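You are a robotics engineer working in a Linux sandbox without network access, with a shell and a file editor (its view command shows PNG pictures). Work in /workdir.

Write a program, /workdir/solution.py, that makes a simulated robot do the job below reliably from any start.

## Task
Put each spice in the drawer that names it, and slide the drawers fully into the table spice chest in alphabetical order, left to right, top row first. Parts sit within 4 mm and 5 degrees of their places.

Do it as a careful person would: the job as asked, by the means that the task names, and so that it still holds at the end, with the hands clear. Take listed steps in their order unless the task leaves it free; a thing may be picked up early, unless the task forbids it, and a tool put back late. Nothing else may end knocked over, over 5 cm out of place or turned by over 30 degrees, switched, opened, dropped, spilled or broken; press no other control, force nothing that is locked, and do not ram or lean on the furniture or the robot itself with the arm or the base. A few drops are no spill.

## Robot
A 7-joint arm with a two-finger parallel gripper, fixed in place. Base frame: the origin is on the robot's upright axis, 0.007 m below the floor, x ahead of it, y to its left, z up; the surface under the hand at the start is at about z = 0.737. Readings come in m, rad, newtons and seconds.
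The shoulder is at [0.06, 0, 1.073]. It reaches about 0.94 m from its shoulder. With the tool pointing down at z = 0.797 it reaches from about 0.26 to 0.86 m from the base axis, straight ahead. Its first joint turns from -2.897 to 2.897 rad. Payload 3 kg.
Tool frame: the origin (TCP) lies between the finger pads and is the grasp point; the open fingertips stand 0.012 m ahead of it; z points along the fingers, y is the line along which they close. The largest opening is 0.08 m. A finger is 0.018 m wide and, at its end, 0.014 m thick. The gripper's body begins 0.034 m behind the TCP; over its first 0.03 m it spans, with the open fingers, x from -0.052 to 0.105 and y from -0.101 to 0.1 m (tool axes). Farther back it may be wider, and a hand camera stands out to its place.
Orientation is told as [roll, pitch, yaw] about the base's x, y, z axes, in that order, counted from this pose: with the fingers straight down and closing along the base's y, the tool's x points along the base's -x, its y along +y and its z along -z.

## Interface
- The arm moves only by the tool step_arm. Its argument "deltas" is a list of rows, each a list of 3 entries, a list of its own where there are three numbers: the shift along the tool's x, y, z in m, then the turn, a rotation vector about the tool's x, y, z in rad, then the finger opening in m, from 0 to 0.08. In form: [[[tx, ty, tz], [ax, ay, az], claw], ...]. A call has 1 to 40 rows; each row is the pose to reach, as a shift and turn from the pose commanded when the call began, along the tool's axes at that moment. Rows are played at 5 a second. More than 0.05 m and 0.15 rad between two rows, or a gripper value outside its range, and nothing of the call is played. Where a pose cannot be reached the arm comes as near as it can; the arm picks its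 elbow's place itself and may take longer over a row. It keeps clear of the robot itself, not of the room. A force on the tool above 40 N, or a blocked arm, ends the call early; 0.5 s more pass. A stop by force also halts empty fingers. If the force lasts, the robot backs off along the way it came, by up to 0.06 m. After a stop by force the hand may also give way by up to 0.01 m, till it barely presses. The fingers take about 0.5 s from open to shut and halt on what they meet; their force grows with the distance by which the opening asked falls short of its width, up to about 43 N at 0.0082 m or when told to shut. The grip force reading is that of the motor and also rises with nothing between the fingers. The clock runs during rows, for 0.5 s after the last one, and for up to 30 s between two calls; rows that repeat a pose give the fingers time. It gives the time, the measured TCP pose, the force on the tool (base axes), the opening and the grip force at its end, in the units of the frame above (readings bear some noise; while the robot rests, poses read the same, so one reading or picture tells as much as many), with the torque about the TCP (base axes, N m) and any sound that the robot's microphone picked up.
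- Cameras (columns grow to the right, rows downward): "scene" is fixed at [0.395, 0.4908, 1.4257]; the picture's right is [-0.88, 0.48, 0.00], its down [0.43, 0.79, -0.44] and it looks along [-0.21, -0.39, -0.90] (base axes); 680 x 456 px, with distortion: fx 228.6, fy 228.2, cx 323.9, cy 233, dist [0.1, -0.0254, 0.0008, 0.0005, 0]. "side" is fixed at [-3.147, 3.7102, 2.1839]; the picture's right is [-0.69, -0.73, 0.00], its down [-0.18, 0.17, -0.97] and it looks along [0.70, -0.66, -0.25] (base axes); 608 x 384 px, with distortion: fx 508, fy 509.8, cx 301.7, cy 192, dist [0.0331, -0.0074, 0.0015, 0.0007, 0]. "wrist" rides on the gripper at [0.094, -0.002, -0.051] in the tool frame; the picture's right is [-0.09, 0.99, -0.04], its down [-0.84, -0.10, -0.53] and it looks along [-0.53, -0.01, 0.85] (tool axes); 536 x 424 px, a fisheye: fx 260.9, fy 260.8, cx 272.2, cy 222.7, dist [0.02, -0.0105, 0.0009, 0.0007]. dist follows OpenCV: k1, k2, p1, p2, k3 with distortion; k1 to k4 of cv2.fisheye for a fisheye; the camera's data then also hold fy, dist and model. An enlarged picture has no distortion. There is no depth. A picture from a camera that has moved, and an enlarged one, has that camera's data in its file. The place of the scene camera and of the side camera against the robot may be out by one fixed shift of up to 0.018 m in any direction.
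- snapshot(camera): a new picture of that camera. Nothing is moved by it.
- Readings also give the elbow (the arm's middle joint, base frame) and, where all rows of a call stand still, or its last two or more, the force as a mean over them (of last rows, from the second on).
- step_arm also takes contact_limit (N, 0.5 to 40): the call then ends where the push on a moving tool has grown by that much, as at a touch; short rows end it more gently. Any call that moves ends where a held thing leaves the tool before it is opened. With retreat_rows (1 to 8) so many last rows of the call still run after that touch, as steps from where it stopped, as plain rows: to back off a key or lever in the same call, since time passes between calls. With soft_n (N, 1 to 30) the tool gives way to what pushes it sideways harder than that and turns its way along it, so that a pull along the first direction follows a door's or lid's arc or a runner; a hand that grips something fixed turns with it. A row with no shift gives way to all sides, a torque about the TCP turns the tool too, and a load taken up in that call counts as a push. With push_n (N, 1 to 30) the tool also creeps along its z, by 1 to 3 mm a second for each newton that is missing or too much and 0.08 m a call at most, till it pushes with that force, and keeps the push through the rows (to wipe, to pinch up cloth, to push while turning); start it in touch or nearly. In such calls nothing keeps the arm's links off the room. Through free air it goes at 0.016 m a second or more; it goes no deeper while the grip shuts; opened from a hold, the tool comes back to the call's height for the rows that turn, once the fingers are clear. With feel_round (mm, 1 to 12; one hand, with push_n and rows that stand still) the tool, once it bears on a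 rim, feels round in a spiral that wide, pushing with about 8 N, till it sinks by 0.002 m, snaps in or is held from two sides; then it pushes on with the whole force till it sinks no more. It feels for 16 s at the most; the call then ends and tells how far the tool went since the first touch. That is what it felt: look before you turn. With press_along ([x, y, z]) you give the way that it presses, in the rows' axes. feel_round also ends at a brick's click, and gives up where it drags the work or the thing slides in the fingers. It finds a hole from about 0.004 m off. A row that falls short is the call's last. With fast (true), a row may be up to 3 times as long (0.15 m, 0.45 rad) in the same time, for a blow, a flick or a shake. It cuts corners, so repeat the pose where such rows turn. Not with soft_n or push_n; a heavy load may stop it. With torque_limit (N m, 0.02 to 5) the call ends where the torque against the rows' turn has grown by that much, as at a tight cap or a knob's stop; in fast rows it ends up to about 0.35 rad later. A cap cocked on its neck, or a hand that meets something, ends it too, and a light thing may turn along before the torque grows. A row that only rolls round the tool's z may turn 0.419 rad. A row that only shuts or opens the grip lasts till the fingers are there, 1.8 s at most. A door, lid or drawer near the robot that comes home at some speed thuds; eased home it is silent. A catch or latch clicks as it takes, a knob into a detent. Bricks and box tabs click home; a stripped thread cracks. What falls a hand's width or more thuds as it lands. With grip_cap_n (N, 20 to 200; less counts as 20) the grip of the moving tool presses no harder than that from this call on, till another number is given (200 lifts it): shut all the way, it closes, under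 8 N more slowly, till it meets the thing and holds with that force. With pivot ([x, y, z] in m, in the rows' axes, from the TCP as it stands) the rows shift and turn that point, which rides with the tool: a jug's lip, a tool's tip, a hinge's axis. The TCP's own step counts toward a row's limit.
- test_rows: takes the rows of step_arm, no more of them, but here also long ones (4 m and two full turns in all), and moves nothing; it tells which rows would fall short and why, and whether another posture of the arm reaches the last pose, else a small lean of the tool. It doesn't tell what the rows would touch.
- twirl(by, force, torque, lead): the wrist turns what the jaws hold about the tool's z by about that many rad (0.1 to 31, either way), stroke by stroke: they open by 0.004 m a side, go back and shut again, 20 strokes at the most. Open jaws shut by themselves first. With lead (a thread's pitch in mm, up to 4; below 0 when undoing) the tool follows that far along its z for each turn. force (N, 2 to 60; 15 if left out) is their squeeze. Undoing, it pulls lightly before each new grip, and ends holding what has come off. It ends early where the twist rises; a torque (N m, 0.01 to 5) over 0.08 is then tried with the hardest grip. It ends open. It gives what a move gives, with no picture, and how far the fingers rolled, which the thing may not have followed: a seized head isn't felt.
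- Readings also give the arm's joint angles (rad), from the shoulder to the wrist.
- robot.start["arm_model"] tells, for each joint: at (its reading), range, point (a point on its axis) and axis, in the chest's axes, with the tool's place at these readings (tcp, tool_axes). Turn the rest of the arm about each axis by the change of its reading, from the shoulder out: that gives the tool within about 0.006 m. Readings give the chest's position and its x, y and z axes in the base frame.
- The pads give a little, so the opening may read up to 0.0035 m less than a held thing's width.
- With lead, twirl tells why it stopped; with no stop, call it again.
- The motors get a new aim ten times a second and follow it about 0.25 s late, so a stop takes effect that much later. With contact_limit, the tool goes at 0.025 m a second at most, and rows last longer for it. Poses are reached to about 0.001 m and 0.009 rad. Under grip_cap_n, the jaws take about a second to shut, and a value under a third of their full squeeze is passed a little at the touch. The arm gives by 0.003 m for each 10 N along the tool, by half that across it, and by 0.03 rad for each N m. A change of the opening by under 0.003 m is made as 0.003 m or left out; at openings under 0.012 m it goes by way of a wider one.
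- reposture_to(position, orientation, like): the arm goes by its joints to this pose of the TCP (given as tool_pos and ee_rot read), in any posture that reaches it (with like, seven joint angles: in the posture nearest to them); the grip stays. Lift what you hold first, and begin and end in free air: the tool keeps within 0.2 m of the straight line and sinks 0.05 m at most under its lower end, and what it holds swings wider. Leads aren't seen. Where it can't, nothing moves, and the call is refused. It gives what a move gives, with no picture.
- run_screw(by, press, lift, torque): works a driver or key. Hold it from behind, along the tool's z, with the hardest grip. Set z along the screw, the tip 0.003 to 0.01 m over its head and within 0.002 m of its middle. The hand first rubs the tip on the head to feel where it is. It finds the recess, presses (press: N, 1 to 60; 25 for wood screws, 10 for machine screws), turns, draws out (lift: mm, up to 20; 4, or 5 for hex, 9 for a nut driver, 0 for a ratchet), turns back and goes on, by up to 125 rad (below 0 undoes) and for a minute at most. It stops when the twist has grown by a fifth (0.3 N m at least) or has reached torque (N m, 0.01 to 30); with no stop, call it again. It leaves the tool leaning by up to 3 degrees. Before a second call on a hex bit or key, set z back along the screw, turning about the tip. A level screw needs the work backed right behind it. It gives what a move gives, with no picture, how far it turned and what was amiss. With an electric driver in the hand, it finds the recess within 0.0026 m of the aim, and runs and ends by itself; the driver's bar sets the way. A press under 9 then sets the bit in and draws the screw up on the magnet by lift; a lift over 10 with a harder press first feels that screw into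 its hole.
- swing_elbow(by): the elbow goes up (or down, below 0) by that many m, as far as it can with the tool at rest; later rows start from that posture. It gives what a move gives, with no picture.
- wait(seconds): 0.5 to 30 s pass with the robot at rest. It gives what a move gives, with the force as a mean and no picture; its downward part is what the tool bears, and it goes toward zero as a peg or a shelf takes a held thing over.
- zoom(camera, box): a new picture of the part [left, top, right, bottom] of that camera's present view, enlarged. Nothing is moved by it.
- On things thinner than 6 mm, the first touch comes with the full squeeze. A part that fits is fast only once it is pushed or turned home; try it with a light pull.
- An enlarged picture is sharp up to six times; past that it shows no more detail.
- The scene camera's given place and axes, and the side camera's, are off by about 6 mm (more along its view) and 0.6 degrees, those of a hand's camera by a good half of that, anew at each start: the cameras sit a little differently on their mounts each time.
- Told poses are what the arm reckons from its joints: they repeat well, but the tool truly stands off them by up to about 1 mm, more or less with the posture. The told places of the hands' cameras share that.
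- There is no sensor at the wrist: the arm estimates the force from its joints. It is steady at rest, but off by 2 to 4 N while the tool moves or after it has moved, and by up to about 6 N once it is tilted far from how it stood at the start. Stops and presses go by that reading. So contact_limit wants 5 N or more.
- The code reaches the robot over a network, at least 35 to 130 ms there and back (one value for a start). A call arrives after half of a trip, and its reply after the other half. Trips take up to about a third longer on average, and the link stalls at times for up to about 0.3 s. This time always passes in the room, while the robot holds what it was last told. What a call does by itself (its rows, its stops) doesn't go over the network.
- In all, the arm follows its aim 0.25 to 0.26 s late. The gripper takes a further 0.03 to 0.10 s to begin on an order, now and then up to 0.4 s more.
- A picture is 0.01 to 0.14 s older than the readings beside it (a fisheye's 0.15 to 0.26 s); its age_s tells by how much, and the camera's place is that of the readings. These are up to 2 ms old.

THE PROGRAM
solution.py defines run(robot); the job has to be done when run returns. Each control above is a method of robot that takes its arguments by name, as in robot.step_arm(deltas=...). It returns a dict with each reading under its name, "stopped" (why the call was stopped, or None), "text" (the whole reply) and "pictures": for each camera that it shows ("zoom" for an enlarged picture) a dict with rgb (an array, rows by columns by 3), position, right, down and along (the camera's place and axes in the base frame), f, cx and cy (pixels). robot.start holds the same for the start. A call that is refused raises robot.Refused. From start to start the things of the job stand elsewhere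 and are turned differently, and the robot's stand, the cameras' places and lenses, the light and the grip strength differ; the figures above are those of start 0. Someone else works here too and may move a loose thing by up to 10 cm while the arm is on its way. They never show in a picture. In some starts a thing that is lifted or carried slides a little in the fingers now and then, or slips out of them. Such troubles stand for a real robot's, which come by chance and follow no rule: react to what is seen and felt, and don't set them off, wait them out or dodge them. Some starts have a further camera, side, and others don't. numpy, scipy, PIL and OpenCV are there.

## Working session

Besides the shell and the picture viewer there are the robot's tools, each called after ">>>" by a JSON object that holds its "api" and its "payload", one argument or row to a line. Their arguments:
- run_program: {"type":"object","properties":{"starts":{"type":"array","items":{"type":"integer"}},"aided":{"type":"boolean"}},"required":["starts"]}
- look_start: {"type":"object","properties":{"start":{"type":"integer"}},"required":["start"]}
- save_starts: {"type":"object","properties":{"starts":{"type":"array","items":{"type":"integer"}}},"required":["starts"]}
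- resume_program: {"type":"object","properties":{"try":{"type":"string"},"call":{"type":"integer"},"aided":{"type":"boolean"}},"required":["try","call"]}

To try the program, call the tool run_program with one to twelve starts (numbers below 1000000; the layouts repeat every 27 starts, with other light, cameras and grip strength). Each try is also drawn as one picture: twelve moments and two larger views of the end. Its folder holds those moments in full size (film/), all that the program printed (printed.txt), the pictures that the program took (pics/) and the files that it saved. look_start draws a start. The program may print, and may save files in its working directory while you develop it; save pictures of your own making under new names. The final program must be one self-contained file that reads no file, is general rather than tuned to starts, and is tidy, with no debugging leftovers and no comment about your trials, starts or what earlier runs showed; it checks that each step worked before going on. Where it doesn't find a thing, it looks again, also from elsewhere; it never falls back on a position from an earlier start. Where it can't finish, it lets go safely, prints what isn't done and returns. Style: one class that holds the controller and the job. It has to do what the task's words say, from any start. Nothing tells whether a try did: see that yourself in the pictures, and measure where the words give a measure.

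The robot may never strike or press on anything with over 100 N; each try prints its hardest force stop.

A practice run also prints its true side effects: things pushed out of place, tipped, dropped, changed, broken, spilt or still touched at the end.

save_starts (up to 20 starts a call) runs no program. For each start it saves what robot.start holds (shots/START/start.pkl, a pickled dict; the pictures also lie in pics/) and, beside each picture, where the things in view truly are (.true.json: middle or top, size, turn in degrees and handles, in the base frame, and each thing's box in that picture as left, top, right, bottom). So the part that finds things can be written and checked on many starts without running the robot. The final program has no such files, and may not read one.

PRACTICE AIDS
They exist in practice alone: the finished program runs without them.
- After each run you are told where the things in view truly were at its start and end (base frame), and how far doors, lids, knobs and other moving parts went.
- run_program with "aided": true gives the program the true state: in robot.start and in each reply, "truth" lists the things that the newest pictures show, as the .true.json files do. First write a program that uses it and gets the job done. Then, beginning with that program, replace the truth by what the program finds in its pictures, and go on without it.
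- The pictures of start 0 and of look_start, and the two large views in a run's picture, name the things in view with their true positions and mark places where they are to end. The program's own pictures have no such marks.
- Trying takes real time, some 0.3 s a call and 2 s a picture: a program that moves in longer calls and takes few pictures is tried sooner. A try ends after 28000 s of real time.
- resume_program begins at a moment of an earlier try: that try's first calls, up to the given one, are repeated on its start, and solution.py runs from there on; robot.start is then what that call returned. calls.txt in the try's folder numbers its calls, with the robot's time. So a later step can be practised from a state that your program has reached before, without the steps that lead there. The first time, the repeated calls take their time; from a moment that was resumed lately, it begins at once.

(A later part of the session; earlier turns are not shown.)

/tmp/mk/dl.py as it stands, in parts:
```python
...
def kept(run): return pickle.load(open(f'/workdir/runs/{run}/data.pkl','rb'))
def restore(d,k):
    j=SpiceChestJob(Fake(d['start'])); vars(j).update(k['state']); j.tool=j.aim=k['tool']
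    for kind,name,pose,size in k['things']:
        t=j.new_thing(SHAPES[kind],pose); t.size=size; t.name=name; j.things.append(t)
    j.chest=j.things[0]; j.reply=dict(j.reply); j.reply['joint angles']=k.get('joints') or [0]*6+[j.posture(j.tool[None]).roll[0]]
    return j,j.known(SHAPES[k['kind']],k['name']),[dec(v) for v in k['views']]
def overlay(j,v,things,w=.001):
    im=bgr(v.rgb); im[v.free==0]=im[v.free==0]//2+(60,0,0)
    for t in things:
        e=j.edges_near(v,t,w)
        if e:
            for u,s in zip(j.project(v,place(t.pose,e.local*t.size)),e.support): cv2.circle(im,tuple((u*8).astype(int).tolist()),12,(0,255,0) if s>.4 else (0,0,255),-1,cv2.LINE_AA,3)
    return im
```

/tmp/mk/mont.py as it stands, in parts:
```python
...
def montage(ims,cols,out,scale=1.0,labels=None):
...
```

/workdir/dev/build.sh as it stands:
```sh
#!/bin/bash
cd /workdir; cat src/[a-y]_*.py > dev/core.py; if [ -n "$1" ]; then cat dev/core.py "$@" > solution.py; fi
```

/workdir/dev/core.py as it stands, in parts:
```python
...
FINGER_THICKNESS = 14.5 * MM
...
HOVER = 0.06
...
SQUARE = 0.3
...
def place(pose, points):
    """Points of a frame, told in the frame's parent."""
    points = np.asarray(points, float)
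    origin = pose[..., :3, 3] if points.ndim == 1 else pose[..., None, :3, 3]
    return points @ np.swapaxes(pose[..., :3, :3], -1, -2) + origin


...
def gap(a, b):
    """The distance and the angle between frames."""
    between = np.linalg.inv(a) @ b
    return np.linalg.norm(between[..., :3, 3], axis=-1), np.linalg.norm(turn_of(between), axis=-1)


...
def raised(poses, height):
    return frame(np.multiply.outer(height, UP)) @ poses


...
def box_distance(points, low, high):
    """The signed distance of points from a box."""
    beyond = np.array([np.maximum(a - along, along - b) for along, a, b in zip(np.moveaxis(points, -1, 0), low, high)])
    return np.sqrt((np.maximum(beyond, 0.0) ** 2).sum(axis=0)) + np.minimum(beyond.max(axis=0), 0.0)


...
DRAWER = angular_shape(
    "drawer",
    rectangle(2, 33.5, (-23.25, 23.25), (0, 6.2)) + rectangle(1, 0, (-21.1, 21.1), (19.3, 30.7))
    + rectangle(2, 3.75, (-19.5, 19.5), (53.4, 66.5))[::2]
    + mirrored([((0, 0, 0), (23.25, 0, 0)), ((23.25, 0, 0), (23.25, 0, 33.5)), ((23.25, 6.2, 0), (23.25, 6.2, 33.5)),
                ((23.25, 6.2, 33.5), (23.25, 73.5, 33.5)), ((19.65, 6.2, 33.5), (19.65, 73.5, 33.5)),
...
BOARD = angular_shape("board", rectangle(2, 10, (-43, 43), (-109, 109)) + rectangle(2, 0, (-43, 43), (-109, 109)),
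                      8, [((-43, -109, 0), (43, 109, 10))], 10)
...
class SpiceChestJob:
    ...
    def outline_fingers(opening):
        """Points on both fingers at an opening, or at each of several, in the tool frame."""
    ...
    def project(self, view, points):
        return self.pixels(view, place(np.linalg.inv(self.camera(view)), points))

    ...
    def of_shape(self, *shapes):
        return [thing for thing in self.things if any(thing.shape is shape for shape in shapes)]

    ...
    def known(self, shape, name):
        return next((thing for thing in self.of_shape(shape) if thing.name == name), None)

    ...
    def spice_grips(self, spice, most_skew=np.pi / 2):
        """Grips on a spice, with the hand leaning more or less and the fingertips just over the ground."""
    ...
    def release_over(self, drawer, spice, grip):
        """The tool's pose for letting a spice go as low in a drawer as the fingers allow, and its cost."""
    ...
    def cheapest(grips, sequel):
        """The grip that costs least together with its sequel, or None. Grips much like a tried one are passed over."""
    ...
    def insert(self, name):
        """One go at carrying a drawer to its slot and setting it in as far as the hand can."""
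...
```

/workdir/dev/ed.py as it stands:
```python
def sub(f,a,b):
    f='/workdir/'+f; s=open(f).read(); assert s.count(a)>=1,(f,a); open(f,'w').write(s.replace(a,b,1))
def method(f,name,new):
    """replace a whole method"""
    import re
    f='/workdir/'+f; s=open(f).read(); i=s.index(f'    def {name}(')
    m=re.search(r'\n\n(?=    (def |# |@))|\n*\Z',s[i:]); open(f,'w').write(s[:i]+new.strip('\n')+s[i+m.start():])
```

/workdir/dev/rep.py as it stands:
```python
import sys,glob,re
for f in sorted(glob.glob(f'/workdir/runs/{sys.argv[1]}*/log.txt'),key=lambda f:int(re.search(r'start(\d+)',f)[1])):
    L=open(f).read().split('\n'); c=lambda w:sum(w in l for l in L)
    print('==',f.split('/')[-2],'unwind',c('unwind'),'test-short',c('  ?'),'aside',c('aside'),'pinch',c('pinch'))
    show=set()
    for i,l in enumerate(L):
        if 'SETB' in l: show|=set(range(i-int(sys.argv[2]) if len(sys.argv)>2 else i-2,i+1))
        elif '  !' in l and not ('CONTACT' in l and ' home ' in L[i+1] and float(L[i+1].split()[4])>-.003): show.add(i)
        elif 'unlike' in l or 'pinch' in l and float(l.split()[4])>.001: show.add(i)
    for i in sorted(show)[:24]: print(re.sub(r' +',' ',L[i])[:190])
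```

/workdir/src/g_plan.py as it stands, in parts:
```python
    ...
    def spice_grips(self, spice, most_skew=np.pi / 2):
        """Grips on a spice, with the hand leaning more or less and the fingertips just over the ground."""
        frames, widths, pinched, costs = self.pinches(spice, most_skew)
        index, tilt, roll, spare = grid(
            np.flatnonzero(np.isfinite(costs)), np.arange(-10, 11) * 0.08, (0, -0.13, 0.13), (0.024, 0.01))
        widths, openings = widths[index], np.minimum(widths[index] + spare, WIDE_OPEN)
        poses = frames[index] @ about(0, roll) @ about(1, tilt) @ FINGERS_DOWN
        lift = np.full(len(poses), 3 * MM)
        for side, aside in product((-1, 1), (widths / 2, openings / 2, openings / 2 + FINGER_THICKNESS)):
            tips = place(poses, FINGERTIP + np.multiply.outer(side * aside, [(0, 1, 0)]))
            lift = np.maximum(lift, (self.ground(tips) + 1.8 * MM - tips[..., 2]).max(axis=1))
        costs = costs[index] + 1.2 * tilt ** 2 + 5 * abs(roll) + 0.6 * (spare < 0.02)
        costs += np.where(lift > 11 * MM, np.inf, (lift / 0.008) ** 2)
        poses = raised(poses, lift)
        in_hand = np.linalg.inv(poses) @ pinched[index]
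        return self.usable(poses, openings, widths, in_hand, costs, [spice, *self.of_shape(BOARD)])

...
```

View /workdir/view/a.png

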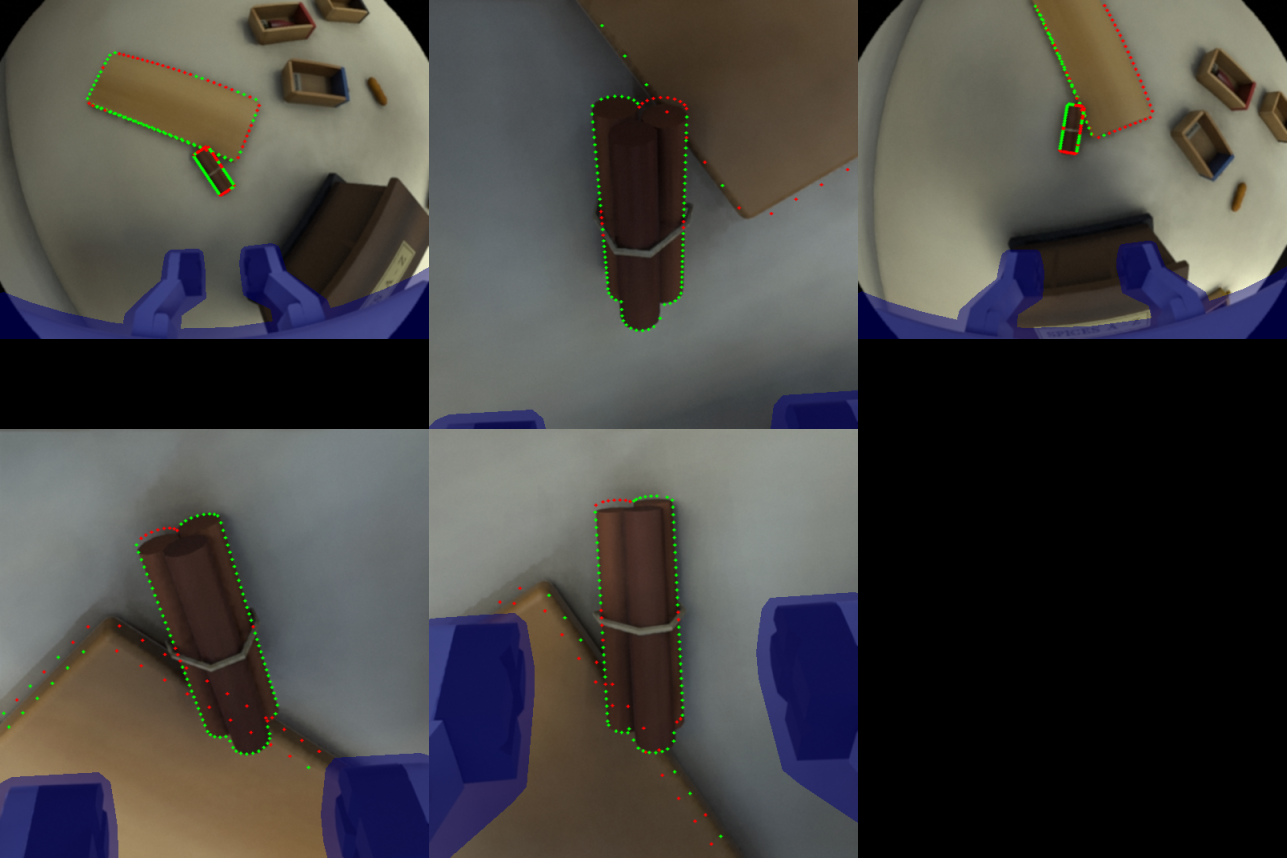

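```bash
cd /workdir && python - <<'EOF'
import sys; sys.path.insert(0,'dev')
from dl import *
d=kept('022_start35'); ims=[]
for k in d['kept']:
    if k['n'] in(119,130,140):
        j,t,V=restore(d,k); dr=j.known(DRAWER,'cinnamon')
        g=j.cheapest((o for o in j.spice_grips(t,SQUARE) if gap(o.pose,j.aim)[1]<.2),lambda g:j.release_over(dr,t,g))
        P=place(g.pose,j.outline_fingers(g.opening)); b=j.of_shape(BOARD)[1]
        L=place(np.linalg.inv(b.pose),P); dist=box_distance(L,*BOARD.bounds*b.size)
        print(k['n'],g.cost,g.opening,g.pose[:3,3]-(0,0,j.table),'tipz',P[:,2].min()-j.table,'board',dist.min(),L[dist.argmin()],'hover gap',gap(j.aim,raised(g.pose,HOVER)))
        im=overlay(j,V[0],j.of_shape(BOARD)+[t])
        for u in j.project(V[0],P[:36]): cv2.circle(im,tuple(u.astype(int).tolist()),2,(0,255,255),-1)
        ims.append(im)
montage(ims,3,'view/a.png',.8,['']*len(ims))
EOF
ls runs/022_start35 runs/022_start35/film
```

```text
119 2.1411307092779066 0.04412415363590111 [ 0.7776 -0.1325  0.014 ] tipz 0.002023050303280871 board 0.0003404946830236205 [0.0379 0.1092 0.005 ] hover gap (np.float64(0.0006618503012653675), np.float64(0.005765596912240018))
130 2.626698609243585 0.03924451207810353 [ 0.7795 -0.1408  0.0142] tipz 0.0018000000000000238 board -0.0011657817870882395 [0.0389 0.107  0.0046] hover gap (np.float64(0.0007869446389947332), np.float64(0.0784591622859551))
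140 2.408702273849373 0.04407533998207718 [ 0.7793 -0.1381  0.0232] tipz 0.009895993427601057 board -0.00010400657239894272 [0.0389 0.1087 0.0099] hover gap (np.float64(0.010666308022818993), np.float64(0.16006179627995945))
runs/022_start35:
calls.txt
data.pkl
film
film.png
log.txt
pics
printed.txt
solution.py

runs/022_start35/film:
00_0s.png
01_29s.png
02_67s.png
03_94s.png
04_141s.png
05_178s.png
06_251s.png
07_315s.png
08_438s.png
09_542s.png
10_711s.png
11_784s.png
```

View /workdir/view/a.png

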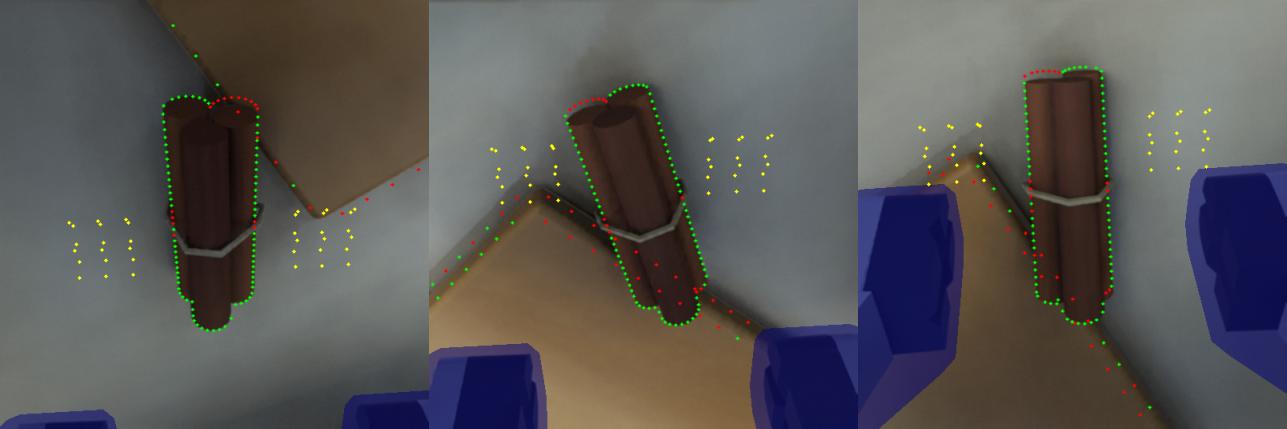

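```bash
cd /workdir && python - <<'EOF'
import sys; sys.path.insert(0,'dev')
from ed import *
sub('src/g_plan.py','(widths / 2, openings / 2, openings / 2 + FINGER_THICKNESS)','np.linspace(widths / 2, openings / 2 + FINGER_THICKNESS, 8)')
EOF
dev/build.sh dev/trace.py; cat dev/drop.py dev/t8.py
```

```text
class Drop(Dev):
    def run(s):
        s.look_round(); rng=np.random.default_rng(int(s.table*1e6)); modes=['board','edge','drawer','high','mouth','drawer']
        for name,mode in zip(NAMES,rng.permutation(modes)):
            try:
                d,v=s.find(DRAWER,name); G=s.drawer_grips(d,by_front=True)
                for k in range(40):
                    yaw=about(2,rng.uniform(0,7))@frame((0,-.04,0)); b=s.of_shape(BOARD)[k%2]
                    if mode=='board': P=b.pose@frame((0,rng.uniform(-.05,.05),.035))@yaw
                    elif mode=='edge': P=b.pose@frame((rng.choice([-1,1])*rng.uniform(.045,.07),rng.uniform(-.05,.05),.035))@yaw
                    elif mode=='drawer':
                        o=[x for x in s.loose_drawers() if x is not d and x.name>name] or [x for x in s.loose_drawers() if x is not d]; o=o[k%len(o)]
                        P=frame(s.middle(o)+.035*UP+heading(rng.uniform(0,7))*rng.uniform(.02,.05))@yaw
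                    elif mode=='high': P=s.slot(NAMES[k%3],.11)
                    else: P=s.slot(NAMES[k%3],.082*s.scale)
                    g=s.cheapest(G,lambda g:SimpleNamespace(cost=s.effort((P@np.linalg.inv(g.in_hand))[None],.06,ignore=[d])[0]))
                    if g: break
                s.come_over(d,g,v); s.pick(d,g); s.go(P@np.linalg.inv(g.in_hand)); s.let_go(.014); s.back_off()
                last=s.middle(d); last[2]=s.table+.02; V=[]
                for off in (0*UP,*(.09*heading(s.bearing(last)+a) for a in (1.9,-1.9))):
                    if s.go_look(last,last+.24*UP+off): V.append(s.close_up(last,.11))
                s.log('drop',d,V); s.robot.p(mode)
                t=s.robot.truth[f'{name} spice drawer']; d.pose=frame(t['centre'])@about(2,np.radians(t['yaw']))@frame((0,-.032,-.017))
            except Setback as e: s.recover()
Dev=Drop
from dl import *
ims=[];L=[]
for run in sorted(glob.glob('/workdir/runs/019*')):
    d=kept(os.path.basename(run))
    for k in d['kept']:
        if k['tag']=='drop':
            j,t,V=restore(d,k); tr=k['truth'][f"{k['name']} spice drawer"]
            ims.append(bgr(V[0].rgb)); L.append(f"{run[-2:]} {k['name']} tilt{tr['tilt']} z{(tr['centre'][2]-j.table)*1000:.0f} off{np.hypot(*(j.middle(t)-tr['centre'])[:2])*1000:.0f}")
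montage(ims,6,'/workdir/view/a.png',.45,L)
```

>>> {"api": "run_program", "payload": {
  "starts": [38,39,40,41,42,43,44],
  "aided": true
}}

```text
start 38: the program ran to its end; ended at 855 s after 518 calls; force stops 0; side effects: none; picture: runs/023_start38/film.png
truly, at the start (base frame, m): chilli spice drawer middle [0.367, 0.285, 0.744], turned -81.0 degrees; dried chilli middle [0.618, 0.516, 0.744], turned -6.0 degrees; cinnamon spice drawer middle [0.491, -0.21, 0.744], turned -154.0 degrees; cinnamon bundle middle [0.832, 0.141, 0.735], turned -78.0 degrees; garlic spice drawer middle [0.62, 0.084, 0.744], turned -34.0 degrees; small garlic bulb middle [0.571, 0.216, 0.74], turned 149.0 degrees; ginger spice drawer middle [0.574, -0.06, 0.744], turned 51.0 degrees; nutmeg spice drawer middle [0.429, 0.671, 0.744], turned -121.0 degrees; large nutmeg middle [0.61, 0.666, 0.737], turned -148.0 degrees; turmeric spice drawer middle [0.421, 0.56, 0.744], turned -108.0 degrees; turmeric finger middle [0.68, -0.15, 0.735], turned -121.0 degrees
truly, at the end (base frame, m): chilli spice drawer middle [0.658, 0.323, 0.82], turned -70.0 degrees; cinnamon spice drawer middle [0.678, 0.27, 0.82], turned -70.0 degrees; garlic spice drawer middle [0.697, 0.217, 0.82], turned -70.0 degrees; ginger spice drawer middle [0.658, 0.323, 0.777], turned -70.0 degrees; nutmeg spice drawer middle [0.678, 0.27, 0.777], turned -70.0 degrees; turmeric spice drawer middle [0.698, 0.216, 0.777], turned -70.0 degrees; table spice chest middle [0.688, 0.274, 0.789], turned -70.0 degrees; oak spice board middle [0.636, 0.511, 0.732], turned -78.0 degrees
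ginger: it slipped out of the fingers
cpu 84 MB 289

start 39: the program ran to its end; ended at 771 s after 464 calls; force stops 0; side effects: none; picture: runs/023_start39/film.png
truly, at the start (base frame, m): chilli spice drawer middle [0.525, 0.072, 0.745], turned 160.0 degrees; dried chilli middle [0.809, 0.299, 0.744], turned -79.0 degrees; cinnamon spice drawer middle [0.574, -0.372, 0.745], turned -92.0 degrees; cinnamon bundle middle [0.746, -0.39, 0.737], turned -21.0 degrees; garlic spice drawer middle [0.687, 0.299, 0.745], turned -70.0 degrees; small garlic bulb middle [0.829, -0.123, 0.742], turned -173.0 degrees; ginger spice drawer middle [0.505, -0.054, 0.745], turned -88.0 degrees; ginger root middle [0.602, 0.125, 0.735], turned -57.0 degrees; nutmeg spice drawer middle [0.473, -0.227, 0.745], turned -106.0 degrees; large nutmeg middle [0.833, 0.397, 0.737], turned -153.0 degrees; turmeric spice drawer middle [0.457, 0.402, 0.745], turned -50.0 degrees; turmeric finger middle [0.625, 0.057, 0.735], turned 125.0 degrees
truly, at the end (base frame, m): chilli spice drawer middle [0.765, 0.091, 0.821], turned -133.0 degrees; cinnamon spice drawer middle [0.725, 0.048, 0.821], turned -133.0 degrees; garlic spice drawer middle [0.686, 0.008, 0.821], turned -133.0 degrees; ginger spice drawer middle [0.765, 0.09, 0.777], turned -133.0 degrees; nutmeg spice drawer middle [0.726, 0.05, 0.777], turned -133.0 degrees; turmeric spice drawer middle [0.686, 0.007, 0.777], turned -133.0 degrees; table spice chest middle [0.733, 0.042, 0.789], turned -133.0 degrees
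cpu 80 MB 296

start 40: the program ran to its end; ended at 778 s after 479 calls; force stops 0; side effects: sc cinnamon broken; picture: runs/023_start40/film.png
truly, at the start (base frame, m): chilli spice drawer middle [0.508, -0.276, 0.745], turned -23.0 degrees; dried chilli middle [0.764, 0.382, 0.746], turned 131.0 degrees; cinnamon spice drawer middle [0.553, 0.539, 0.745], turned -110.0 degrees; cinnamon bundle middle [0.797, 0.021, 0.736], turned 67.0 degrees; garlic spice drawer middle [0.564, 0.025, 0.745], turned -162.0 degrees; small garlic bulb middle [0.648, -0.29, 0.741], turned -128.0 degrees; ginger spice drawer middle [0.484, 0.135, 0.745], turned -124.0 degrees; ginger root middle [0.597, 0.319, 0.736], turned -58.0 degrees; nutmeg spice drawer middle [0.558, 0.451, 0.745], turned -139.0 degrees; large nutmeg middle [0.49, 0.209, 0.737], turned -66.0 degrees; turmeric spice drawer middle [0.458, -0.051, 0.745], turned -48.0 degrees; turmeric finger middle [0.612, 0.094, 0.735], turned 167.0 degrees
truly, at the end (base frame, m): chilli spice drawer middle [0.652, 0.184, 0.818], turned -46.0 degrees; cinnamon spice drawer middle [0.69, 0.145, 0.818], turned -46.0 degrees; garlic spice drawer middle [0.728, 0.106, 0.818], turned -46.0 degrees; ginger spice drawer middle [0.652, 0.184, 0.776], turned -46.0 degrees; nutmeg spice drawer middle [0.69, 0.145, 0.776], turned -46.0 degrees; turmeric spice drawer middle [0.728, 0.106, 0.776], turned -46.0 degrees; table spice chest middle [0.697, 0.152, 0.787], turned -46.0 degrees
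cpu 88 MB 294

start 41: the program ran to its end; ended at 2561 s after 1950 calls; force stops 0; side effects: none; picture: runs/023_start41/film.png
truly, at the start (base frame, m): chilli spice drawer middle [0.488, -0.154, 0.751], turned -95.0 degrees; dried chilli middle [0.738, 0.333, 0.75], turned -174.0 degrees; cinnamon spice drawer middle [0.571, -0.063, 0.751], turned -150.0 degrees; cinnamon bundle middle [0.516, -0.253, 0.743], turned 147.0 degrees; garlic spice drawer middle [0.74, 0.531, 0.751], turned -99.0 degrees; small garlic bulb middle [0.46, 0.047, 0.746], turned -132.0 degrees; ginger spice drawer middle [0.704, -0.35, 0.751], turned 157.0 degrees; ginger root middle [0.744, 0.257, 0.751], turned 58.0 degrees; nutmeg spice drawer middle [0.582, 0.256, 0.751], turned 83.0 degrees; large nutmeg middle [0.553, 0.178, 0.743], turned -13.0 degrees; turmeric spice drawer middle [0.4, 0.311, 0.751], turned -56.0 degrees; turmeric finger middle [0.777, -0.169, 0.741], turned -104.0 degrees; table spice chest middle [0.697, 0.092, 0.793], turned -127.0 degrees; beech spice board middle [0.695, -0.165, 0.739], turned 80.0 degrees
truly, at the end (base frame, m): chilli spice drawer middle [0.723, 0.142, 0.824], turned -128.0 degrees; cinnamon spice drawer middle [0.689, 0.098, 0.824], turned -128.0 degrees; garlic spice drawer middle [0.656, 0.055, 0.824], turned -128.0 degrees; ginger spice drawer middle [0.723, 0.142, 0.782], turned -128.0 degrees; nutmeg spice drawer middle [0.689, 0.098, 0.782], turned -128.0 degrees; turmeric spice drawer middle [0.656, 0.055, 0.782], turned -128.0 degrees; table spice chest middle [0.697, 0.092, 0.793], turned -128.0 degrees
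chilli: the chilli drawer is nowhere to be seen
chilli: the chilli drawer is nowhere to be seen
chilli: the chilli drawer is nowhere to be seen
solution.py:1768: RuntimeWarning: invalid value encountered in arccos
  if t: e=f"err{((s.middle(thing)-t['centre'])@thing.pose[:3,:3]*1000).round(1)} yaw{np.degrees(wrap(yaw_of(thing.pose)-np.radians(t['yaw']))):.1f} tilt{np.degrees(np.arccos(min(1,thing.pose[2,2]))):.1f}/{t['tilt']} age{s.robot.n-t['n']}"
chilli: the chilli drawer is nowhere to be seen
chilli: the chilli drawer is nowhere to be seen
chilli: the chilli drawer is nowhere to be seen
chilli: the chilli drawer is nowhere to be seen
chilli: the chilli drawer is nowhere to be seen
chilli: the chilli drawer is nowhere to be seen
chilli: the chilli drawer is nowhere to be seen
chilli: the chilli drawer is nowhere to be seen
chilli: the chilli drawer is nowhere to be seen
chilli: the chilli drawer is nowhere to be seen
chilli: the chilli drawer is nowhere to be seen
chilli: the chilli drawer is nowhere to be seen
chilli: the chilli drawer is nowhere to be seen
Not done: fill the chilli drawer
Not done: insert the chilli drawer
cpu 376 MB 407

start 42: the program ran to its end; ended at 864 s after 523 calls; force stops 0; side effects: none; picture: runs/023_start42/film.png
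truly, at the start (base frame, m): chilli spice drawer middle [0.422, 0.326, 0.74], turned 129.0 degrees; dried chilli middle [0.803, 0.284, 0.739], turned 165.0 degrees; cinnamon spice drawer middle [0.508, -0.095, 0.74], turned 174.0 degrees; cinnamon bundle middle [0.895, -0.166, 0.742], turned 119.0 degrees; garlic spice drawer middle [0.573, -0.266, 0.74], turned -77.0 degrees; small garlic bulb middle [0.896, -0.094, 0.736], turned 46.0 degrees; ginger spice drawer middle [0.406, -0.283, 0.74], turned -87.0 degrees; ginger root middle [0.572, 0.143, 0.73], turned 21.0 degrees; nutmeg spice drawer middle [0.638, 0.118, 0.74], turned -23.0 degrees; large nutmeg middle [0.517, 0.037, 0.732], turned -6.0 degrees; turmeric spice drawer middle [0.633, 0.248, 0.74], turned -35.0 degrees; turmeric finger middle [0.586, -0.057, 0.73], turned -93.0 degrees; table spice chest middle [0.738, 0.004, 0.785], turned -123.0 degrees
truly, at the end (base frame, m): chilli spice drawer middle [0.761, 0.058, 0.816], turned -123.0 degrees; cinnamon spice drawer middle [0.729, 0.01, 0.816], turned -123.0 degrees; garlic spice drawer middle [0.697, -0.038, 0.816], turned -123.0 degrees; ginger spice drawer middle [0.761, 0.058, 0.773], turned -123.0 degrees; nutmeg spice drawer middle [0.729, 0.01, 0.773], turned -123.0 degrees; turmeric spice drawer middle [0.698, -0.038, 0.773], turned -123.0 degrees; table spice chest middle [0.738, 0.004, 0.785], turned -123.0 degrees
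cpu 77 MB 292

start 43: the program ran to its end; ended at 739 s after 453 calls; force stops 0; side effects: none; picture: runs/023_start43/film.png
truly, at the start (base frame, m): chilli spice drawer middle [0.546, 0.534, 0.744], turned -152.0 degrees; dried chilli middle [0.733, 0.37, 0.744], turned -90.0 degrees; cinnamon spice drawer middle [0.517, 0.287, 0.744], turned 162.0 degrees; cinnamon bundle middle [0.792, -0.158, 0.746], turned 49.0 degrees; garlic spice drawer middle [0.619, 0.397, 0.744], turned 26.0 degrees; small garlic bulb middle [0.543, 0.206, 0.74], turned -94.0 degrees; ginger spice drawer middle [0.492, -0.16, 0.744], turned -78.0 degrees; ginger root middle [0.821, 0.351, 0.734], turned -43.0 degrees; nutmeg spice drawer middle [0.618, -0.099, 0.744], turned -34.0 degrees; large nutmeg middle [0.645, 0.553, 0.736], turned -158.0 degrees; turmeric spice drawer middle [0.46, 0.089, 0.744], turned -143.0 degrees; turmeric finger middle [0.711, -0.289, 0.734], turned 131.0 degrees
truly, at the end (base frame, m): chilli spice drawer middle [0.763, 0.164, 0.82], turned -140.0 degrees; cinnamon spice drawer middle [0.718, 0.127, 0.82], turned -140.0 degrees; garlic spice drawer middle [0.675, 0.09, 0.82], turned -140.0 degrees; ginger spice drawer middle [0.762, 0.164, 0.777], turned -140.0 degrees; nutmeg spice drawer middle [0.719, 0.127, 0.777], turned -140.0 degrees; turmeric spice drawer middle [0.675, 0.09, 0.777], turned -140.0 degrees; table spice chest middle [0.725, 0.119, 0.788], turned -140.0 degrees
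cpu 90 MB 295

start 44: the program ran to its end; ended at 823 s after 493 calls; force stops 0; side effects: none; picture: runs/023_start44/film.png
truly, at the start (base frame, m): chilli spice drawer middle [0.544, 0.126, 0.738], turned 134.0 degrees; dried chilli middle [0.757, 0.288, 0.738], turned 63.0 degrees; cinnamon spice drawer middle [0.458, -0.206, 0.738], turned -50.0 degrees; cinnamon bundle middle [0.851, -0.217, 0.74], turned -31.0 degrees; garlic spice drawer middle [0.497, 0.267, 0.738], turned -105.0 degrees; small garlic bulb middle [0.748, -0.161, 0.734], turned 156.0 degrees; ginger spice drawer middle [0.491, -0.387, 0.738], turned -110.0 degrees; ginger root middle [0.657, 0.212, 0.729], turned 126.0 degrees; nutmeg spice drawer middle [0.661, -0.208, 0.738], turned 30.0 degrees; large nutmeg middle [0.828, 0.195, 0.73], turned -132.0 degrees; turmeric spice drawer middle [0.492, 0.445, 0.738], turned 58.0 degrees; turmeric finger middle [0.516, -0.012, 0.728], turned -60.0 degrees; table spice chest middle [0.742, 0.048, 0.782], turned -104.0 degrees
truly, at the end (base frame, m): chilli spice drawer middle [0.746, 0.105, 0.813], turned -104.0 degrees; cinnamon spice drawer middle [0.732, 0.05, 0.813], turned -104.0 degrees; garlic spice drawer middle [0.719, -0.003, 0.813], turned -104.0 degrees; ginger spice drawer middle [0.745, 0.104, 0.77], turned -104.0 degrees; nutmeg spice drawer middle [0.732, 0.049, 0.77], turned -104.0 degrees; turmeric spice drawer middle [0.719, -0.004, 0.77], turned -104.0 degrees; table spice chest middle [0.743, 0.048, 0.782], turned -104.0 degrees
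cpu 80 MB 300
```

```bash
cd /workdir; grep -n -i "cinnamon" runs/023_start40/log.txt | cut -c1-200; grep '  !' runs/023_start40/log.txt | cut -c1-250; echo; grep -n -m1 -B14 -A3 SETB runs/023_start41/log.txt | cut -c1-200; grep -n -m30 -E "chilli|slots" runs/023_start41/log.txt | cut -c1-170
```

```text
5:84 spice cinnamon  0.9203 err[-1.3  0.7  1.6] yaw0.3 tilt0.0/117 age0 
14:116 fill cinnamon  cost6.7+1.8 lean0.32 q7 -1.5 r0.73 w56 out0 err[-1.9  0.5  1.6] yaw0.3 tilt0.0/117 age0 
15:119 hover cinnamon  0.8486 err[-1.5  1.4  0.2] yaw0.5 tilt5.9/117 age0 
16:122 grip cinnamon  [0.0498, 0.0556] err[-1.1  0.5  0.2] yaw-0.5 tilt5.9/116 age0 
17:127 refit cinnamon D 0.9319 err[ 0.9  0.2 -0. ] yaw-0.5 tilt0.0/0 age0 
18:129 release cinnamon  None err[-1.4 -0.2 -0.2] yaw0.3 tilt5.7/116 age0 
62:281 shelve cinnamon D cost0.8+0.6 lean0.20 q7 1.4 r0.72 w46 out30 err[ 0.1  0.2 -0. ] yaw-0.5 tilt0.0/0 age0 
63:284 hover cinnamon D 0.7204 err[-0.2 -0.5 -0. ] yaw-0.4 tilt0.0/0 age0 
64:287 grip cinnamon D [0.0465, 0.0461] err[ 0.2 -1.5 -0. ] yaw0.6 tilt0.0/0 age0 
65:291 refit cinnamon D 0.7945 err[-0.1 -0.2 -0.3] yaw1.1 tilt0.3/1 age0 
67:295 in cinnamon D 0.0299 err[ 0.5 -0.1 -0.4] yaw0.2 tilt0.0/0 age0 [-0.7  1.8  0.2]
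70:302 refit cinnamon D 0.8207 err[-0.2 -0.2 -0.3] yaw0.3 tilt0.0/0 age0 
72:306 home cinnamon D -0.0011 err[ -1.3 -29.9  -0.3] yaw0.3 tilt0.0/0 age0 [-3.7 -1.3 -0.2]
75:313 refit cinnamon D 0.8158 err[-0.5 -0.2  0.1] yaw0.3 tilt0.0/0 age0 
85:338 refit cinnamon D 0.8043 err[-0.7  0.1 -0. ] yaw0.4 tilt0.0/0 age0 
91:349 refit cinnamon D 0.8184 err[-0.4  0.5  0.1] yaw0.3 tilt0.0/0 age0 
102:378 refit cinnamon D 0.774 err[-0.4  0.1  0.1] yaw0.2 tilt0.0/0 age0 
111:394 refit cinnamon D 0.8099 err[ 0.3 -0.3  0.2] yaw-0.2 tilt0.0/0 age0 
122:420 refit cinnamon D 0.7637 err[ 0.5 -0.1  0. ] yaw0.0 tilt0.0/0 age0 
132:436 refit cinnamon D 0.797 err[ 0.3 -0.3  0.1] yaw-0.1 tilt0.0/0 age0 
144:461 refit cinnamon D 0.8086 err[ 0.1 -0.1  0.1] yaw0.2 tilt0.0/0 age0 
154:477 refit cinnamon D 0.8009 err[ 0.3 -0.2  0.2] yaw0.2 tilt0.0/0 age0 
382   ! step_arm stopped in row 25: CONTACT 0.0 [] [-0.2  2.5 -0.2] [-0.15  0.63  0.41  2.09  2.18  0.2  -2.68]
424   ! step_arm stopped in row 26: CONTACT 0.0 [] [-1.3  1.  -0.4] [-0.05  0.65  0.28  2.04  1.67  0.18 -2.26]

78-325 slots None  {'cin': (-0.5)} err[-0.4 -0.4  0.6] yaw0.6 tilt0.0/0 age0 
79-337 spice nutmeg  0.2355 err[ -43.4 -160.9    7.1] yaw121.8 tilt0.0/0 age0 
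80-340 spice ginger  0.0629 err[381.3 481.3   2.8] yaw-156.0 tilt180.0/0 age0 
81-343 spice cinnamon  0.3053 err[186.3 127.7 -66.3] yaw158.5 tilt0.0/0 age0 
82-346 spice cinnamon  0.2 err[188.1 127.1 -66.3] yaw159.0 tilt0.0/0 age0 
83-379 spice nutmeg  0.191 err[-133.9 -113.8    7.1] yaw156.7 tilt0.0/0 age0 
84-382 spice ginger  0.0926 err[-282.4   30.1   -7.2] yaw24.0 tilt180.0/0 age0 
85-385 spice cinnamon  0.2113 err[ 109.3 -131.4  -66.3] yaw-112.2 tilt0.0/0 age0 
86-388 spice nutmeg  0.026 err[  97.8 -136.8   -2.9] yaw70.8 tilt0.0/0 age0 
87-418 spice cinnamon  0.1796 err[ 109.2 -131.4  -66.3] yaw-112.1 tilt0.0/0 age0 
88-421 spice nutmeg  0.1662 err[-334.  -161.1    7.1] yaw112.4 tilt0.0/0 age0 
89-424 spice nutmeg  0.1117 err[-515.6  -46.3    7.1] yaw114.5 tilt0.0/0 age0 
90-427 spice ginger  0.1172 err[ 93.9 -17.4  -7.2] yaw24.0 tilt180.0/0 age0 
91-430 spice ginger  -0.0388 err[ 92.4 -18.8   2.8] yaw24.0 tilt180.0/0 age0 
92:430 SETBACK the chilli drawer is nowhere to be seen
93-461 spice cinnamon  0.2018 err[180.6 130.7 -66.3] yaw156.5 tilt0.0/0 age0 
94-464 spice ginger  0.139 err[-281.    22.6   -7.2] yaw114.0 tilt180.0/0 age0 
95-467 spice cinnamon  0.1728 err[ 109.7 -130.9  -66.3] yaw-112.4 tilt0.0/0 age0 
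5:84 spice chilli  0.7703 err[ 0.5 -4.   2.7] yaw0.6 tilt0.0/9 age0 
8:94 fill chilli  cost0.9+1.7 lean0.00 q7 -1.2 r0.76 w17 out0 err[ 0.4 -4.2  2.7] yaw0.6 tilt0.0/9 age0 
9:97 hover chilli  0.8175 err[ 0.4 -3.8  3.5] yaw0.4 tilt5.6/9 age0 
10:100 grip chilli  [0.0144, 0.017] err[ 0.4 -3.8  3.5] yaw-0.6 tilt5.6/9 age0 
11:104 refit chilli D 0.93 err[ 0.2 -0.8  0.2] yaw0.0 tilt0.0/0 age0 
12:106 release chilli  None err[ 0.5 -3.1  3.2] yaw-1.1 tilt5.4/9 age0 
45:226 slots None  {} err[-0.1 -0.3  0.6] yaw-0.4 tilt0.0/0 age0 
46:230 shelve chilli D cost0.7+0.5 lean0.20 q7 -0.3 r0.43 w46 out30 err[ 0.4 -0.4  0.2] yaw0.1 tilt0.0/0 age0 
47:233 hover chilli D 0.7268 err[ 0.7 -0.9  0.2] yaw0.0 tilt0.0/0 age0 
48:236 grip chilli D [0.0465, 0.0463] err[-0.3 -1.   0.2] yaw-1.0 tilt0.0/0 age0 
49:240 refit chilli D 0.89 err[-0.6  0.1 -0.3] yaw-0.4 tilt0.1/0 age0 
51:244 in chilli D 0.0304 err[ 0.4 -0.6  0.8] yaw-0.4 tilt0.0/0 age0 [ 0.7 -1.5  1.1]
53:251 refit chilli D 0.8741 err[-0.3 -0.7 -0.2] yaw-0.4 tilt0.0/0 age0 
54:251 slots None  {'chi': (30.3)} err[-0.3 -0.5  0.6] yaw-0.4 tilt0.0/0 age0 
55:255 home chilli D 0.0002 err[ -0.2 -32.1  -0.2] yaw0.6 tilt0.0/0 age0 [-1.  -0.1  0.8]
57:262 refit chilli D 0.6356 err[-0.1 -1.   0.7] yaw0.5 tilt0.0/0 age0 
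58:262 slots None  {'chi': (-0.4)} err[-0.2 -0.2  0.6] yaw0.5 tilt0.0/0 age0 
63:287 refit chilli D 0.8438 err[-0.2 -1.   0.5] yaw0.5 tilt0.0/0 age0 
64:287 slots None  {'chi': (-0.3)} err[-0.3 -0.1  0.6] yaw0.5 tilt0.0/0 age0 
71:314 refit chilli D 0.8532 err[ 0.1 -0.8  0.3] yaw0.5 tilt0.0/0 age0 
73:314 slots None  {'chi': (-0.7), 'cin': (30.1)} err[-0.2 -0.3  0.6] yaw0.5 tilt0.0/0 age0 
76:325 refit chilli D 0.5351 err[-0.3 -1.3  0.4] yaw0.6 tilt0.0/0 age0 
78:325 slots None  {'cin': (-0.5)} err[-0.4 -0.4  0.6] yaw0.6 tilt0.0/0 age0 
92:430 SETBACK the chilli drawer is nowhere to be seen
104:518 SETBACK the chilli drawer is nowhere to be seen
115:603 SETBACK the chilli drawer is nowhere to be seen
126:688 SETBACK the chilli drawer is nowhere to be seen
137:773 SETBACK the chilli drawer is nowhere to be seen
149:861 SETBACK the chilli drawer is nowhere to be seen
161:949 SETBACK the chilli drawer is nowhere to be seen
```

```bash
cd /workdir && grep -h " grip cinnamon  \[" runs/01[4-9]*/log.txt runs/02*/log.txt | cut -c1-110 | awk '{print $4,$5}' | tr '\n' ' '; cat runs/023_start40/printed.txt; ls runs/023_start40/film; python dev/rep.py 023_start38 5 | cut -c1-200
```

```text
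[0.0184, 0.0202] [0.018, 0.0198] [0.019, 0.0207] [0.0179, 0.0199] [0.0531, 0.0572] [0.0194, 0.021] [0.018, 0.027] [0.0176, 0.0305] [0.0186, 0.0203] [0.02, 0.0275] [0.0185, 0.0204] [0.0179, 0.0199] [0.018, 0.02] [0.0196, 0.0212] [0.0186, 0.0203] [0.0517, 0.0557] [0.018, 0.0197] [0.0187, 0.0205] [0.019, 0.0207] [0.0194, 0.0212] [0.0176, 0.0205] [0.0174, 0.0303] [0.019, 0.0209] [0.0178, 0.0205] [0.0182, 0.02] [0.0176, 0.0197] [0.0177, 0.0279] [0.0187, 0.0208] [0.0551, 0.0593] [0.0185, 0.0201] [0.0172, 0.0199] [0.0182, 0.0497] [0.0182, 0.0202] [0.0177, 0.0202] [0.0182, 0.0198] [0.019, 0.0207] [0.0168, 0.0197] [0.0181, 0.0199] [0.05, 0.057] [0.019, 0.021] [0.0182, 0.0275] [0.0189, 0.0306] [0.0182, 0.0198] [0.0171, 0.0197] [0.019, 0.021] [0.0175, 0.0201] [0.0195, 0.0212] [0.0177, 0.0203] [0.0203, 0.0204] [0.0187, 0.0204] [0.0498, 0.0556] [0.018, 0.0197] [0.0187, 0.0205] [0.0186, 0.0205] [0.0184, 0.0298] cpu 88 MB 294
00_0s.png
01_29s.png
02_69s.png
03_95s.png
04_126s.png
05_167s.png
06_248s.png
07_310s.png
08_386s.png
09_478s.png
10_666s.png
11_778s.png
== 023_start38 unwind 8 test-short 0 aside 0 pinch 0
351 slots None {'chi': (0.3), 'cin': (0.1), 'gar': (0.1)} err[ 0.7 0.8 -0.3] yaw0.3 tilt0.0/0 age0 
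355 shelve ginger D cost0.9+1.1 lean0.50 q7 0.4 r0.54 w48 out41 err[ 0.4 -0.6 0.9] yaw-0.2 tilt0.0/0 age0 
358 hover ginger D 0.7758 err[-0.1 -1.1 0.9] yaw-0.1 tilt0.0/0 age0 
361 grip ginger D [0.0483, 0.0481] err[-0.7 -0.3 -0.1] yaw-1.1 tilt0.0/0 age0 
362 ! step_arm stopped in row 6: the held thing left the tool 0.0248 [] [ 1.1 -2.5 -1.8] [-0.28 0.68 0.08 1.85 0.19 1.08 0.34]
362 SETBACK it slipped out of the fingers
410 unlike [ 0.31 0. 0.15 2.3 -1. 0.6 -1.89] [0.145, 0.002, 0.314, 2.3, -0.995, 0.595, -1.895]
```

```bash
cd /workdir && cat > solution.py <<'EOF'
def run(robot):
    r=robot.start; print({k:r.get(k) for k in('time','opening','gripper_force','contact_force')}); print(r['text'][-600:])
EOF
sed -n 119,134p runs/023_start40/calls.txt
```

```text
119 166.8 s zoom
120 168.4 s step_arm
121 171.0 s step_arm
122 173.0 s step_arm
123 174.8 s step_arm
124 179.6 s test_rows
125 188.2 s step_arm
126 190.6 s step_arm
127 190.7 s zoom
128 191.9 s step_arm
129 194.5 s step_arm
130 195.9 s step_arm
131 197.3 s step_arm
132 197.4 s test_rows
133 201.2 s step_arm
134 201.3 s zoom
```

>>> {"api": "resume_program", "payload": {
  "try": "023_start40",
  "call": 122
}}

```text
start 40: the program ran to its end; ended at 173 s after 0 calls; force stops 0; side effects: sc cinnamon broken; sc cinnamon is still touched; picture: runs/024_start40/film.png
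truly, at the start (base frame, m): chilli spice drawer middle [0.508, -0.276, 0.745], turned -23.0 degrees; dried chilli middle [0.764, 0.382, 0.746], turned 131.0 degrees; cinnamon spice drawer middle [0.553, 0.539, 0.745], turned -110.0 degrees; cinnamon bundle middle [0.797, 0.021, 0.736], turned 67.0 degrees; garlic spice drawer middle [0.564, 0.025, 0.745], turned -162.0 degrees; small garlic bulb middle [0.648, -0.29, 0.741], turned -128.0 degrees; ginger spice drawer middle [0.484, 0.135, 0.745], turned -124.0 degrees; ginger root middle [0.597, 0.319, 0.736], turned -58.0 degrees; nutmeg spice drawer middle [0.558, 0.451, 0.745], turned -139.0 degrees; large nutmeg middle [0.49, 0.209, 0.737], turned -66.0 degrees; turmeric spice drawer middle [0.458, -0.051, 0.745], turned -48.0 degrees; turmeric finger middle [0.612, 0.094, 0.735], turned 167.0 degrees
truly, at the end (base frame, m): chilli spice drawer middle [0.508, -0.276, 0.745], turned -23.0 degrees; cinnamon spice drawer middle [0.553, 0.539, 0.745], turned -110.0 degrees; cinnamon bundle middle [0.796, 0.021, 0.736], turned 68.0 degrees; garlic spice drawer middle [0.564, 0.025, 0.745], turned -162.0 degrees; small garlic bulb middle [0.648, -0.29, 0.741], turned -128.0 degrees; ginger spice drawer middle [0.484, 0.135, 0.745], turned -124.0 degrees; ginger root middle [0.597, 0.319, 0.736], turned -58.0 degrees; nutmeg spice drawer middle [0.558, 0.451, 0.745], turned -139.0 degrees; large nutmeg middle [0.49, 0.209, 0.737], turned -66.0 degrees; turmeric spice drawer middle [0.458, -0.051, 0.745], turned -48.0 degrees; turmeric finger middle [0.612, 0.094, 0.735], turned 167.0 degrees; beech spice board middle [0.757, -0.105, 0.734], turned -110.0 degrees; table spice chest middle [0.697, 0.151, 0.787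], turned -45.0 degrees; oak spice board middle [0.76, 0.388, 0.734], turned -117.0 degrees
{'time': 173.0, 'opening': 0.0498, 'gripper_force': 16.2, 'contact_force': [-0.2, 1.0, 0.9]}
time: 173.0
tool_pos: [0.7916, 0.0119, 0.7429]
ee_rot: [0.0, -0.318, 1.182]
contact_force: [-0.2, 1.0, 0.9]
mean force: [0.15, 1.0, 0.21]
torque: [0.06, 0.14, 0.24]
opening: 0.0498
gripper_force: 16.2
joint angles: [-0.442, 1.098, 0.517, 1.433, -0.246, 0.621, -1.187]
elbow: [0.361, -0.0972, 1.1529]
joints allow a turn about the tool's z of: [3.84, -2.793]
chest position: [0.0001, -0.0002, 1.0729]
chest axes: [[1.0, 0.0, 0.0], [0.0, 1.0, 0.0], [0.0, 0.0, 1.0]]
```

>>> {"api": "resume_program", "payload": {
  "try": "023_start40",
  "call": 121
}}

```text
start 40: the program ran to its end; ended at 171 s after 0 calls; force stops 0; side effects: the hand isn't clear of sc cinnamon; picture: runs/025_start40/film.png
truly, at the start (base frame, m): chilli spice drawer middle [0.508, -0.276, 0.745], turned -23.0 degrees; dried chilli middle [0.764, 0.382, 0.746], turned 131.0 degrees; cinnamon spice drawer middle [0.553, 0.539, 0.745], turned -110.0 degrees; cinnamon bundle middle [0.797, 0.021, 0.736], turned 67.0 degrees; garlic spice drawer middle [0.564, 0.025, 0.745], turned -162.0 degrees; small garlic bulb middle [0.648, -0.29, 0.741], turned -128.0 degrees; ginger spice drawer middle [0.484, 0.135, 0.745], turned -124.0 degrees; ginger root middle [0.597, 0.319, 0.736], turned -58.0 degrees; nutmeg spice drawer middle [0.558, 0.451, 0.745], turned -139.0 degrees; large nutmeg middle [0.49, 0.209, 0.737], turned -66.0 degrees; turmeric spice drawer middle [0.458, -0.051, 0.745], turned -48.0 degrees; turmeric finger middle [0.612, 0.094, 0.735], turned 167.0 degrees
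truly, at the end (base frame, m): chilli spice drawer middle [0.508, -0.276, 0.745], turned -23.0 degrees; cinnamon spice drawer middle [0.553, 0.539, 0.745], turned -110.0 degrees; cinnamon bundle middle [0.797, 0.021, 0.736], turned 67.0 degrees; garlic spice drawer middle [0.564, 0.025, 0.745], turned -162.0 degrees; small garlic bulb middle [0.648, -0.29, 0.741], turned -128.0 degrees; ginger spice drawer middle [0.484, 0.135, 0.745], turned -124.0 degrees; ginger root middle [0.597, 0.319, 0.736], turned -58.0 degrees; nutmeg spice drawer middle [0.558, 0.451, 0.745], turned -139.0 degrees; large nutmeg middle [0.49, 0.209, 0.737], turned -66.0 degrees; turmeric spice drawer middle [0.458, -0.051, 0.745], turned -48.0 degrees; turmeric finger middle [0.612, 0.094, 0.735], turned 167.0 degrees; beech spice board middle [0.757, -0.105, 0.734], turned -110.0 degrees; table spice chest middle [0.697, 0.151, 0.787], turned -45.0 degrees; oak spice board middle [0.76, 0.388, 0.734], turned -117.0 degrees
{'time': 171.0, 'opening': 0.0799, 'gripper_force': 0.0, 'contact_force': [-0.1, 0.8, -0.4]}
time: 171.0
tool_pos: [0.792, 0.0126, 0.7427]
ee_rot: [0.0, -0.318, 1.175]
contact_force: [-0.1, 0.8, -0.4]
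torque: [0.09, 0.02, 0.2]
opening: 0.0799
gripper_force: 0.0
joint angles: [-0.438, 1.098, 0.515, 1.433, -0.244, 0.618, -1.18]
elbow: [0.3621, -0.0961, 1.153]
joints allow a turn about the tool's z of: [3.84, -2.793]
chest position: [0.0001, -0.0002, 1.0729]
chest axes: [[1.0, 0.0, 0.0], [0.0, 1.0, 0.0], [0.0, 0.0, 1.0]]
```

```bash
cd /workdir && cat > solution.py <<'EOF'
def run(robot):
    Z=[0,0,0]
    for w in (.066,.062,.058,.054,.050,0,0):
        r=robot.step_arm(deltas=[[Z,Z,w]]*2,grip_cap_n=20); print(w,[r.get(k) for k in('time','opening','gripper_force','contact_force')],[l for l in r['text'].split('\n') if 'sound' in l])
EOF
```

```text
(no output)
```

>>> {"api": "resume_program", "payload": {
  "try": "023_start40",
  "call": 121
}}

```text
start 40: the program ran to its end; ended at 179 s after 7 calls; force stops 0; side effects: sc cinnamon broken; sc cinnamon is still touched; picture: runs/026_start40/film.png
truly, at the start (base frame, m): chilli spice drawer middle [0.508, -0.276, 0.745], turned -23.0 degrees; dried chilli middle [0.764, 0.382, 0.746], turned 131.0 degrees; cinnamon spice drawer middle [0.553, 0.539, 0.745], turned -110.0 degrees; cinnamon bundle middle [0.797, 0.021, 0.736], turned 67.0 degrees; garlic spice drawer middle [0.564, 0.025, 0.745], turned -162.0 degrees; small garlic bulb middle [0.648, -0.29, 0.741], turned -128.0 degrees; ginger spice drawer middle [0.484, 0.135, 0.745], turned -124.0 degrees; ginger root middle [0.597, 0.319, 0.736], turned -58.0 degrees; nutmeg spice drawer middle [0.558, 0.451, 0.745], turned -139.0 degrees; large nutmeg middle [0.49, 0.209, 0.737], turned -66.0 degrees; turmeric spice drawer middle [0.458, -0.051, 0.745], turned -48.0 degrees; turmeric finger middle [0.612, 0.094, 0.735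], turned 167.0 degrees
truly, at the end (base frame, m): chilli spice drawer middle [0.508, -0.276, 0.745], turned -23.0 degrees; cinnamon spice drawer middle [0.553, 0.539, 0.745], turned -110.0 degrees; cinnamon bundle middle [0.796, 0.021, 0.736], turned 68.0 degrees; garlic spice drawer middle [0.564, 0.025, 0.745], turned -162.0 degrees; small garlic bulb middle [0.648, -0.29, 0.741], turned -128.0 degrees; ginger spice drawer middle [0.484, 0.135, 0.745], turned -124.0 degrees; ginger root middle [0.597, 0.319, 0.736], turned -58.0 degrees; nutmeg spice drawer middle [0.558, 0.451, 0.745], turned -139.0 degrees; large nutmeg middle [0.49, 0.209, 0.737], turned -66.0 degrees; turmeric spice drawer middle [0.458, -0.051, 0.745], turned -48.0 degrees; turmeric finger middle [0.612, 0.094, 0.735], turned 167.0 degrees; beech spice board middle [0.757, -0.105, 0.734], turned -110.0 degrees; table spice chest middle [0.697, 0.151, 0.787], turned -45.0 degrees; oak spice board middle [0.76, 0.388, 0.734], turned -117.0 degrees
0.066 [172.7, 0.065, 0.0, [0.3, 0.8, 0.2]] []
0.062 [173.7, 0.062, 0.1, [0.4, 0.8, 0.2]] []
0.058 [174.7, 0.0581, 0.1, [0.4, 0.9, 0.2]] []
0.054 [175.6, 0.0545, 1.8, [0.4, 0.8, 0.2]] []
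0.05 [176.8, 0.0521, 11.9, [0.3, 0.9, 0.5]] []
0 [177.8, 0.0495, 19.2, [0.4, 0.9, 0.3]] []
0 [178.8, 0.0482, 17.2, [0.3, 0.9, 0.3]] []
```

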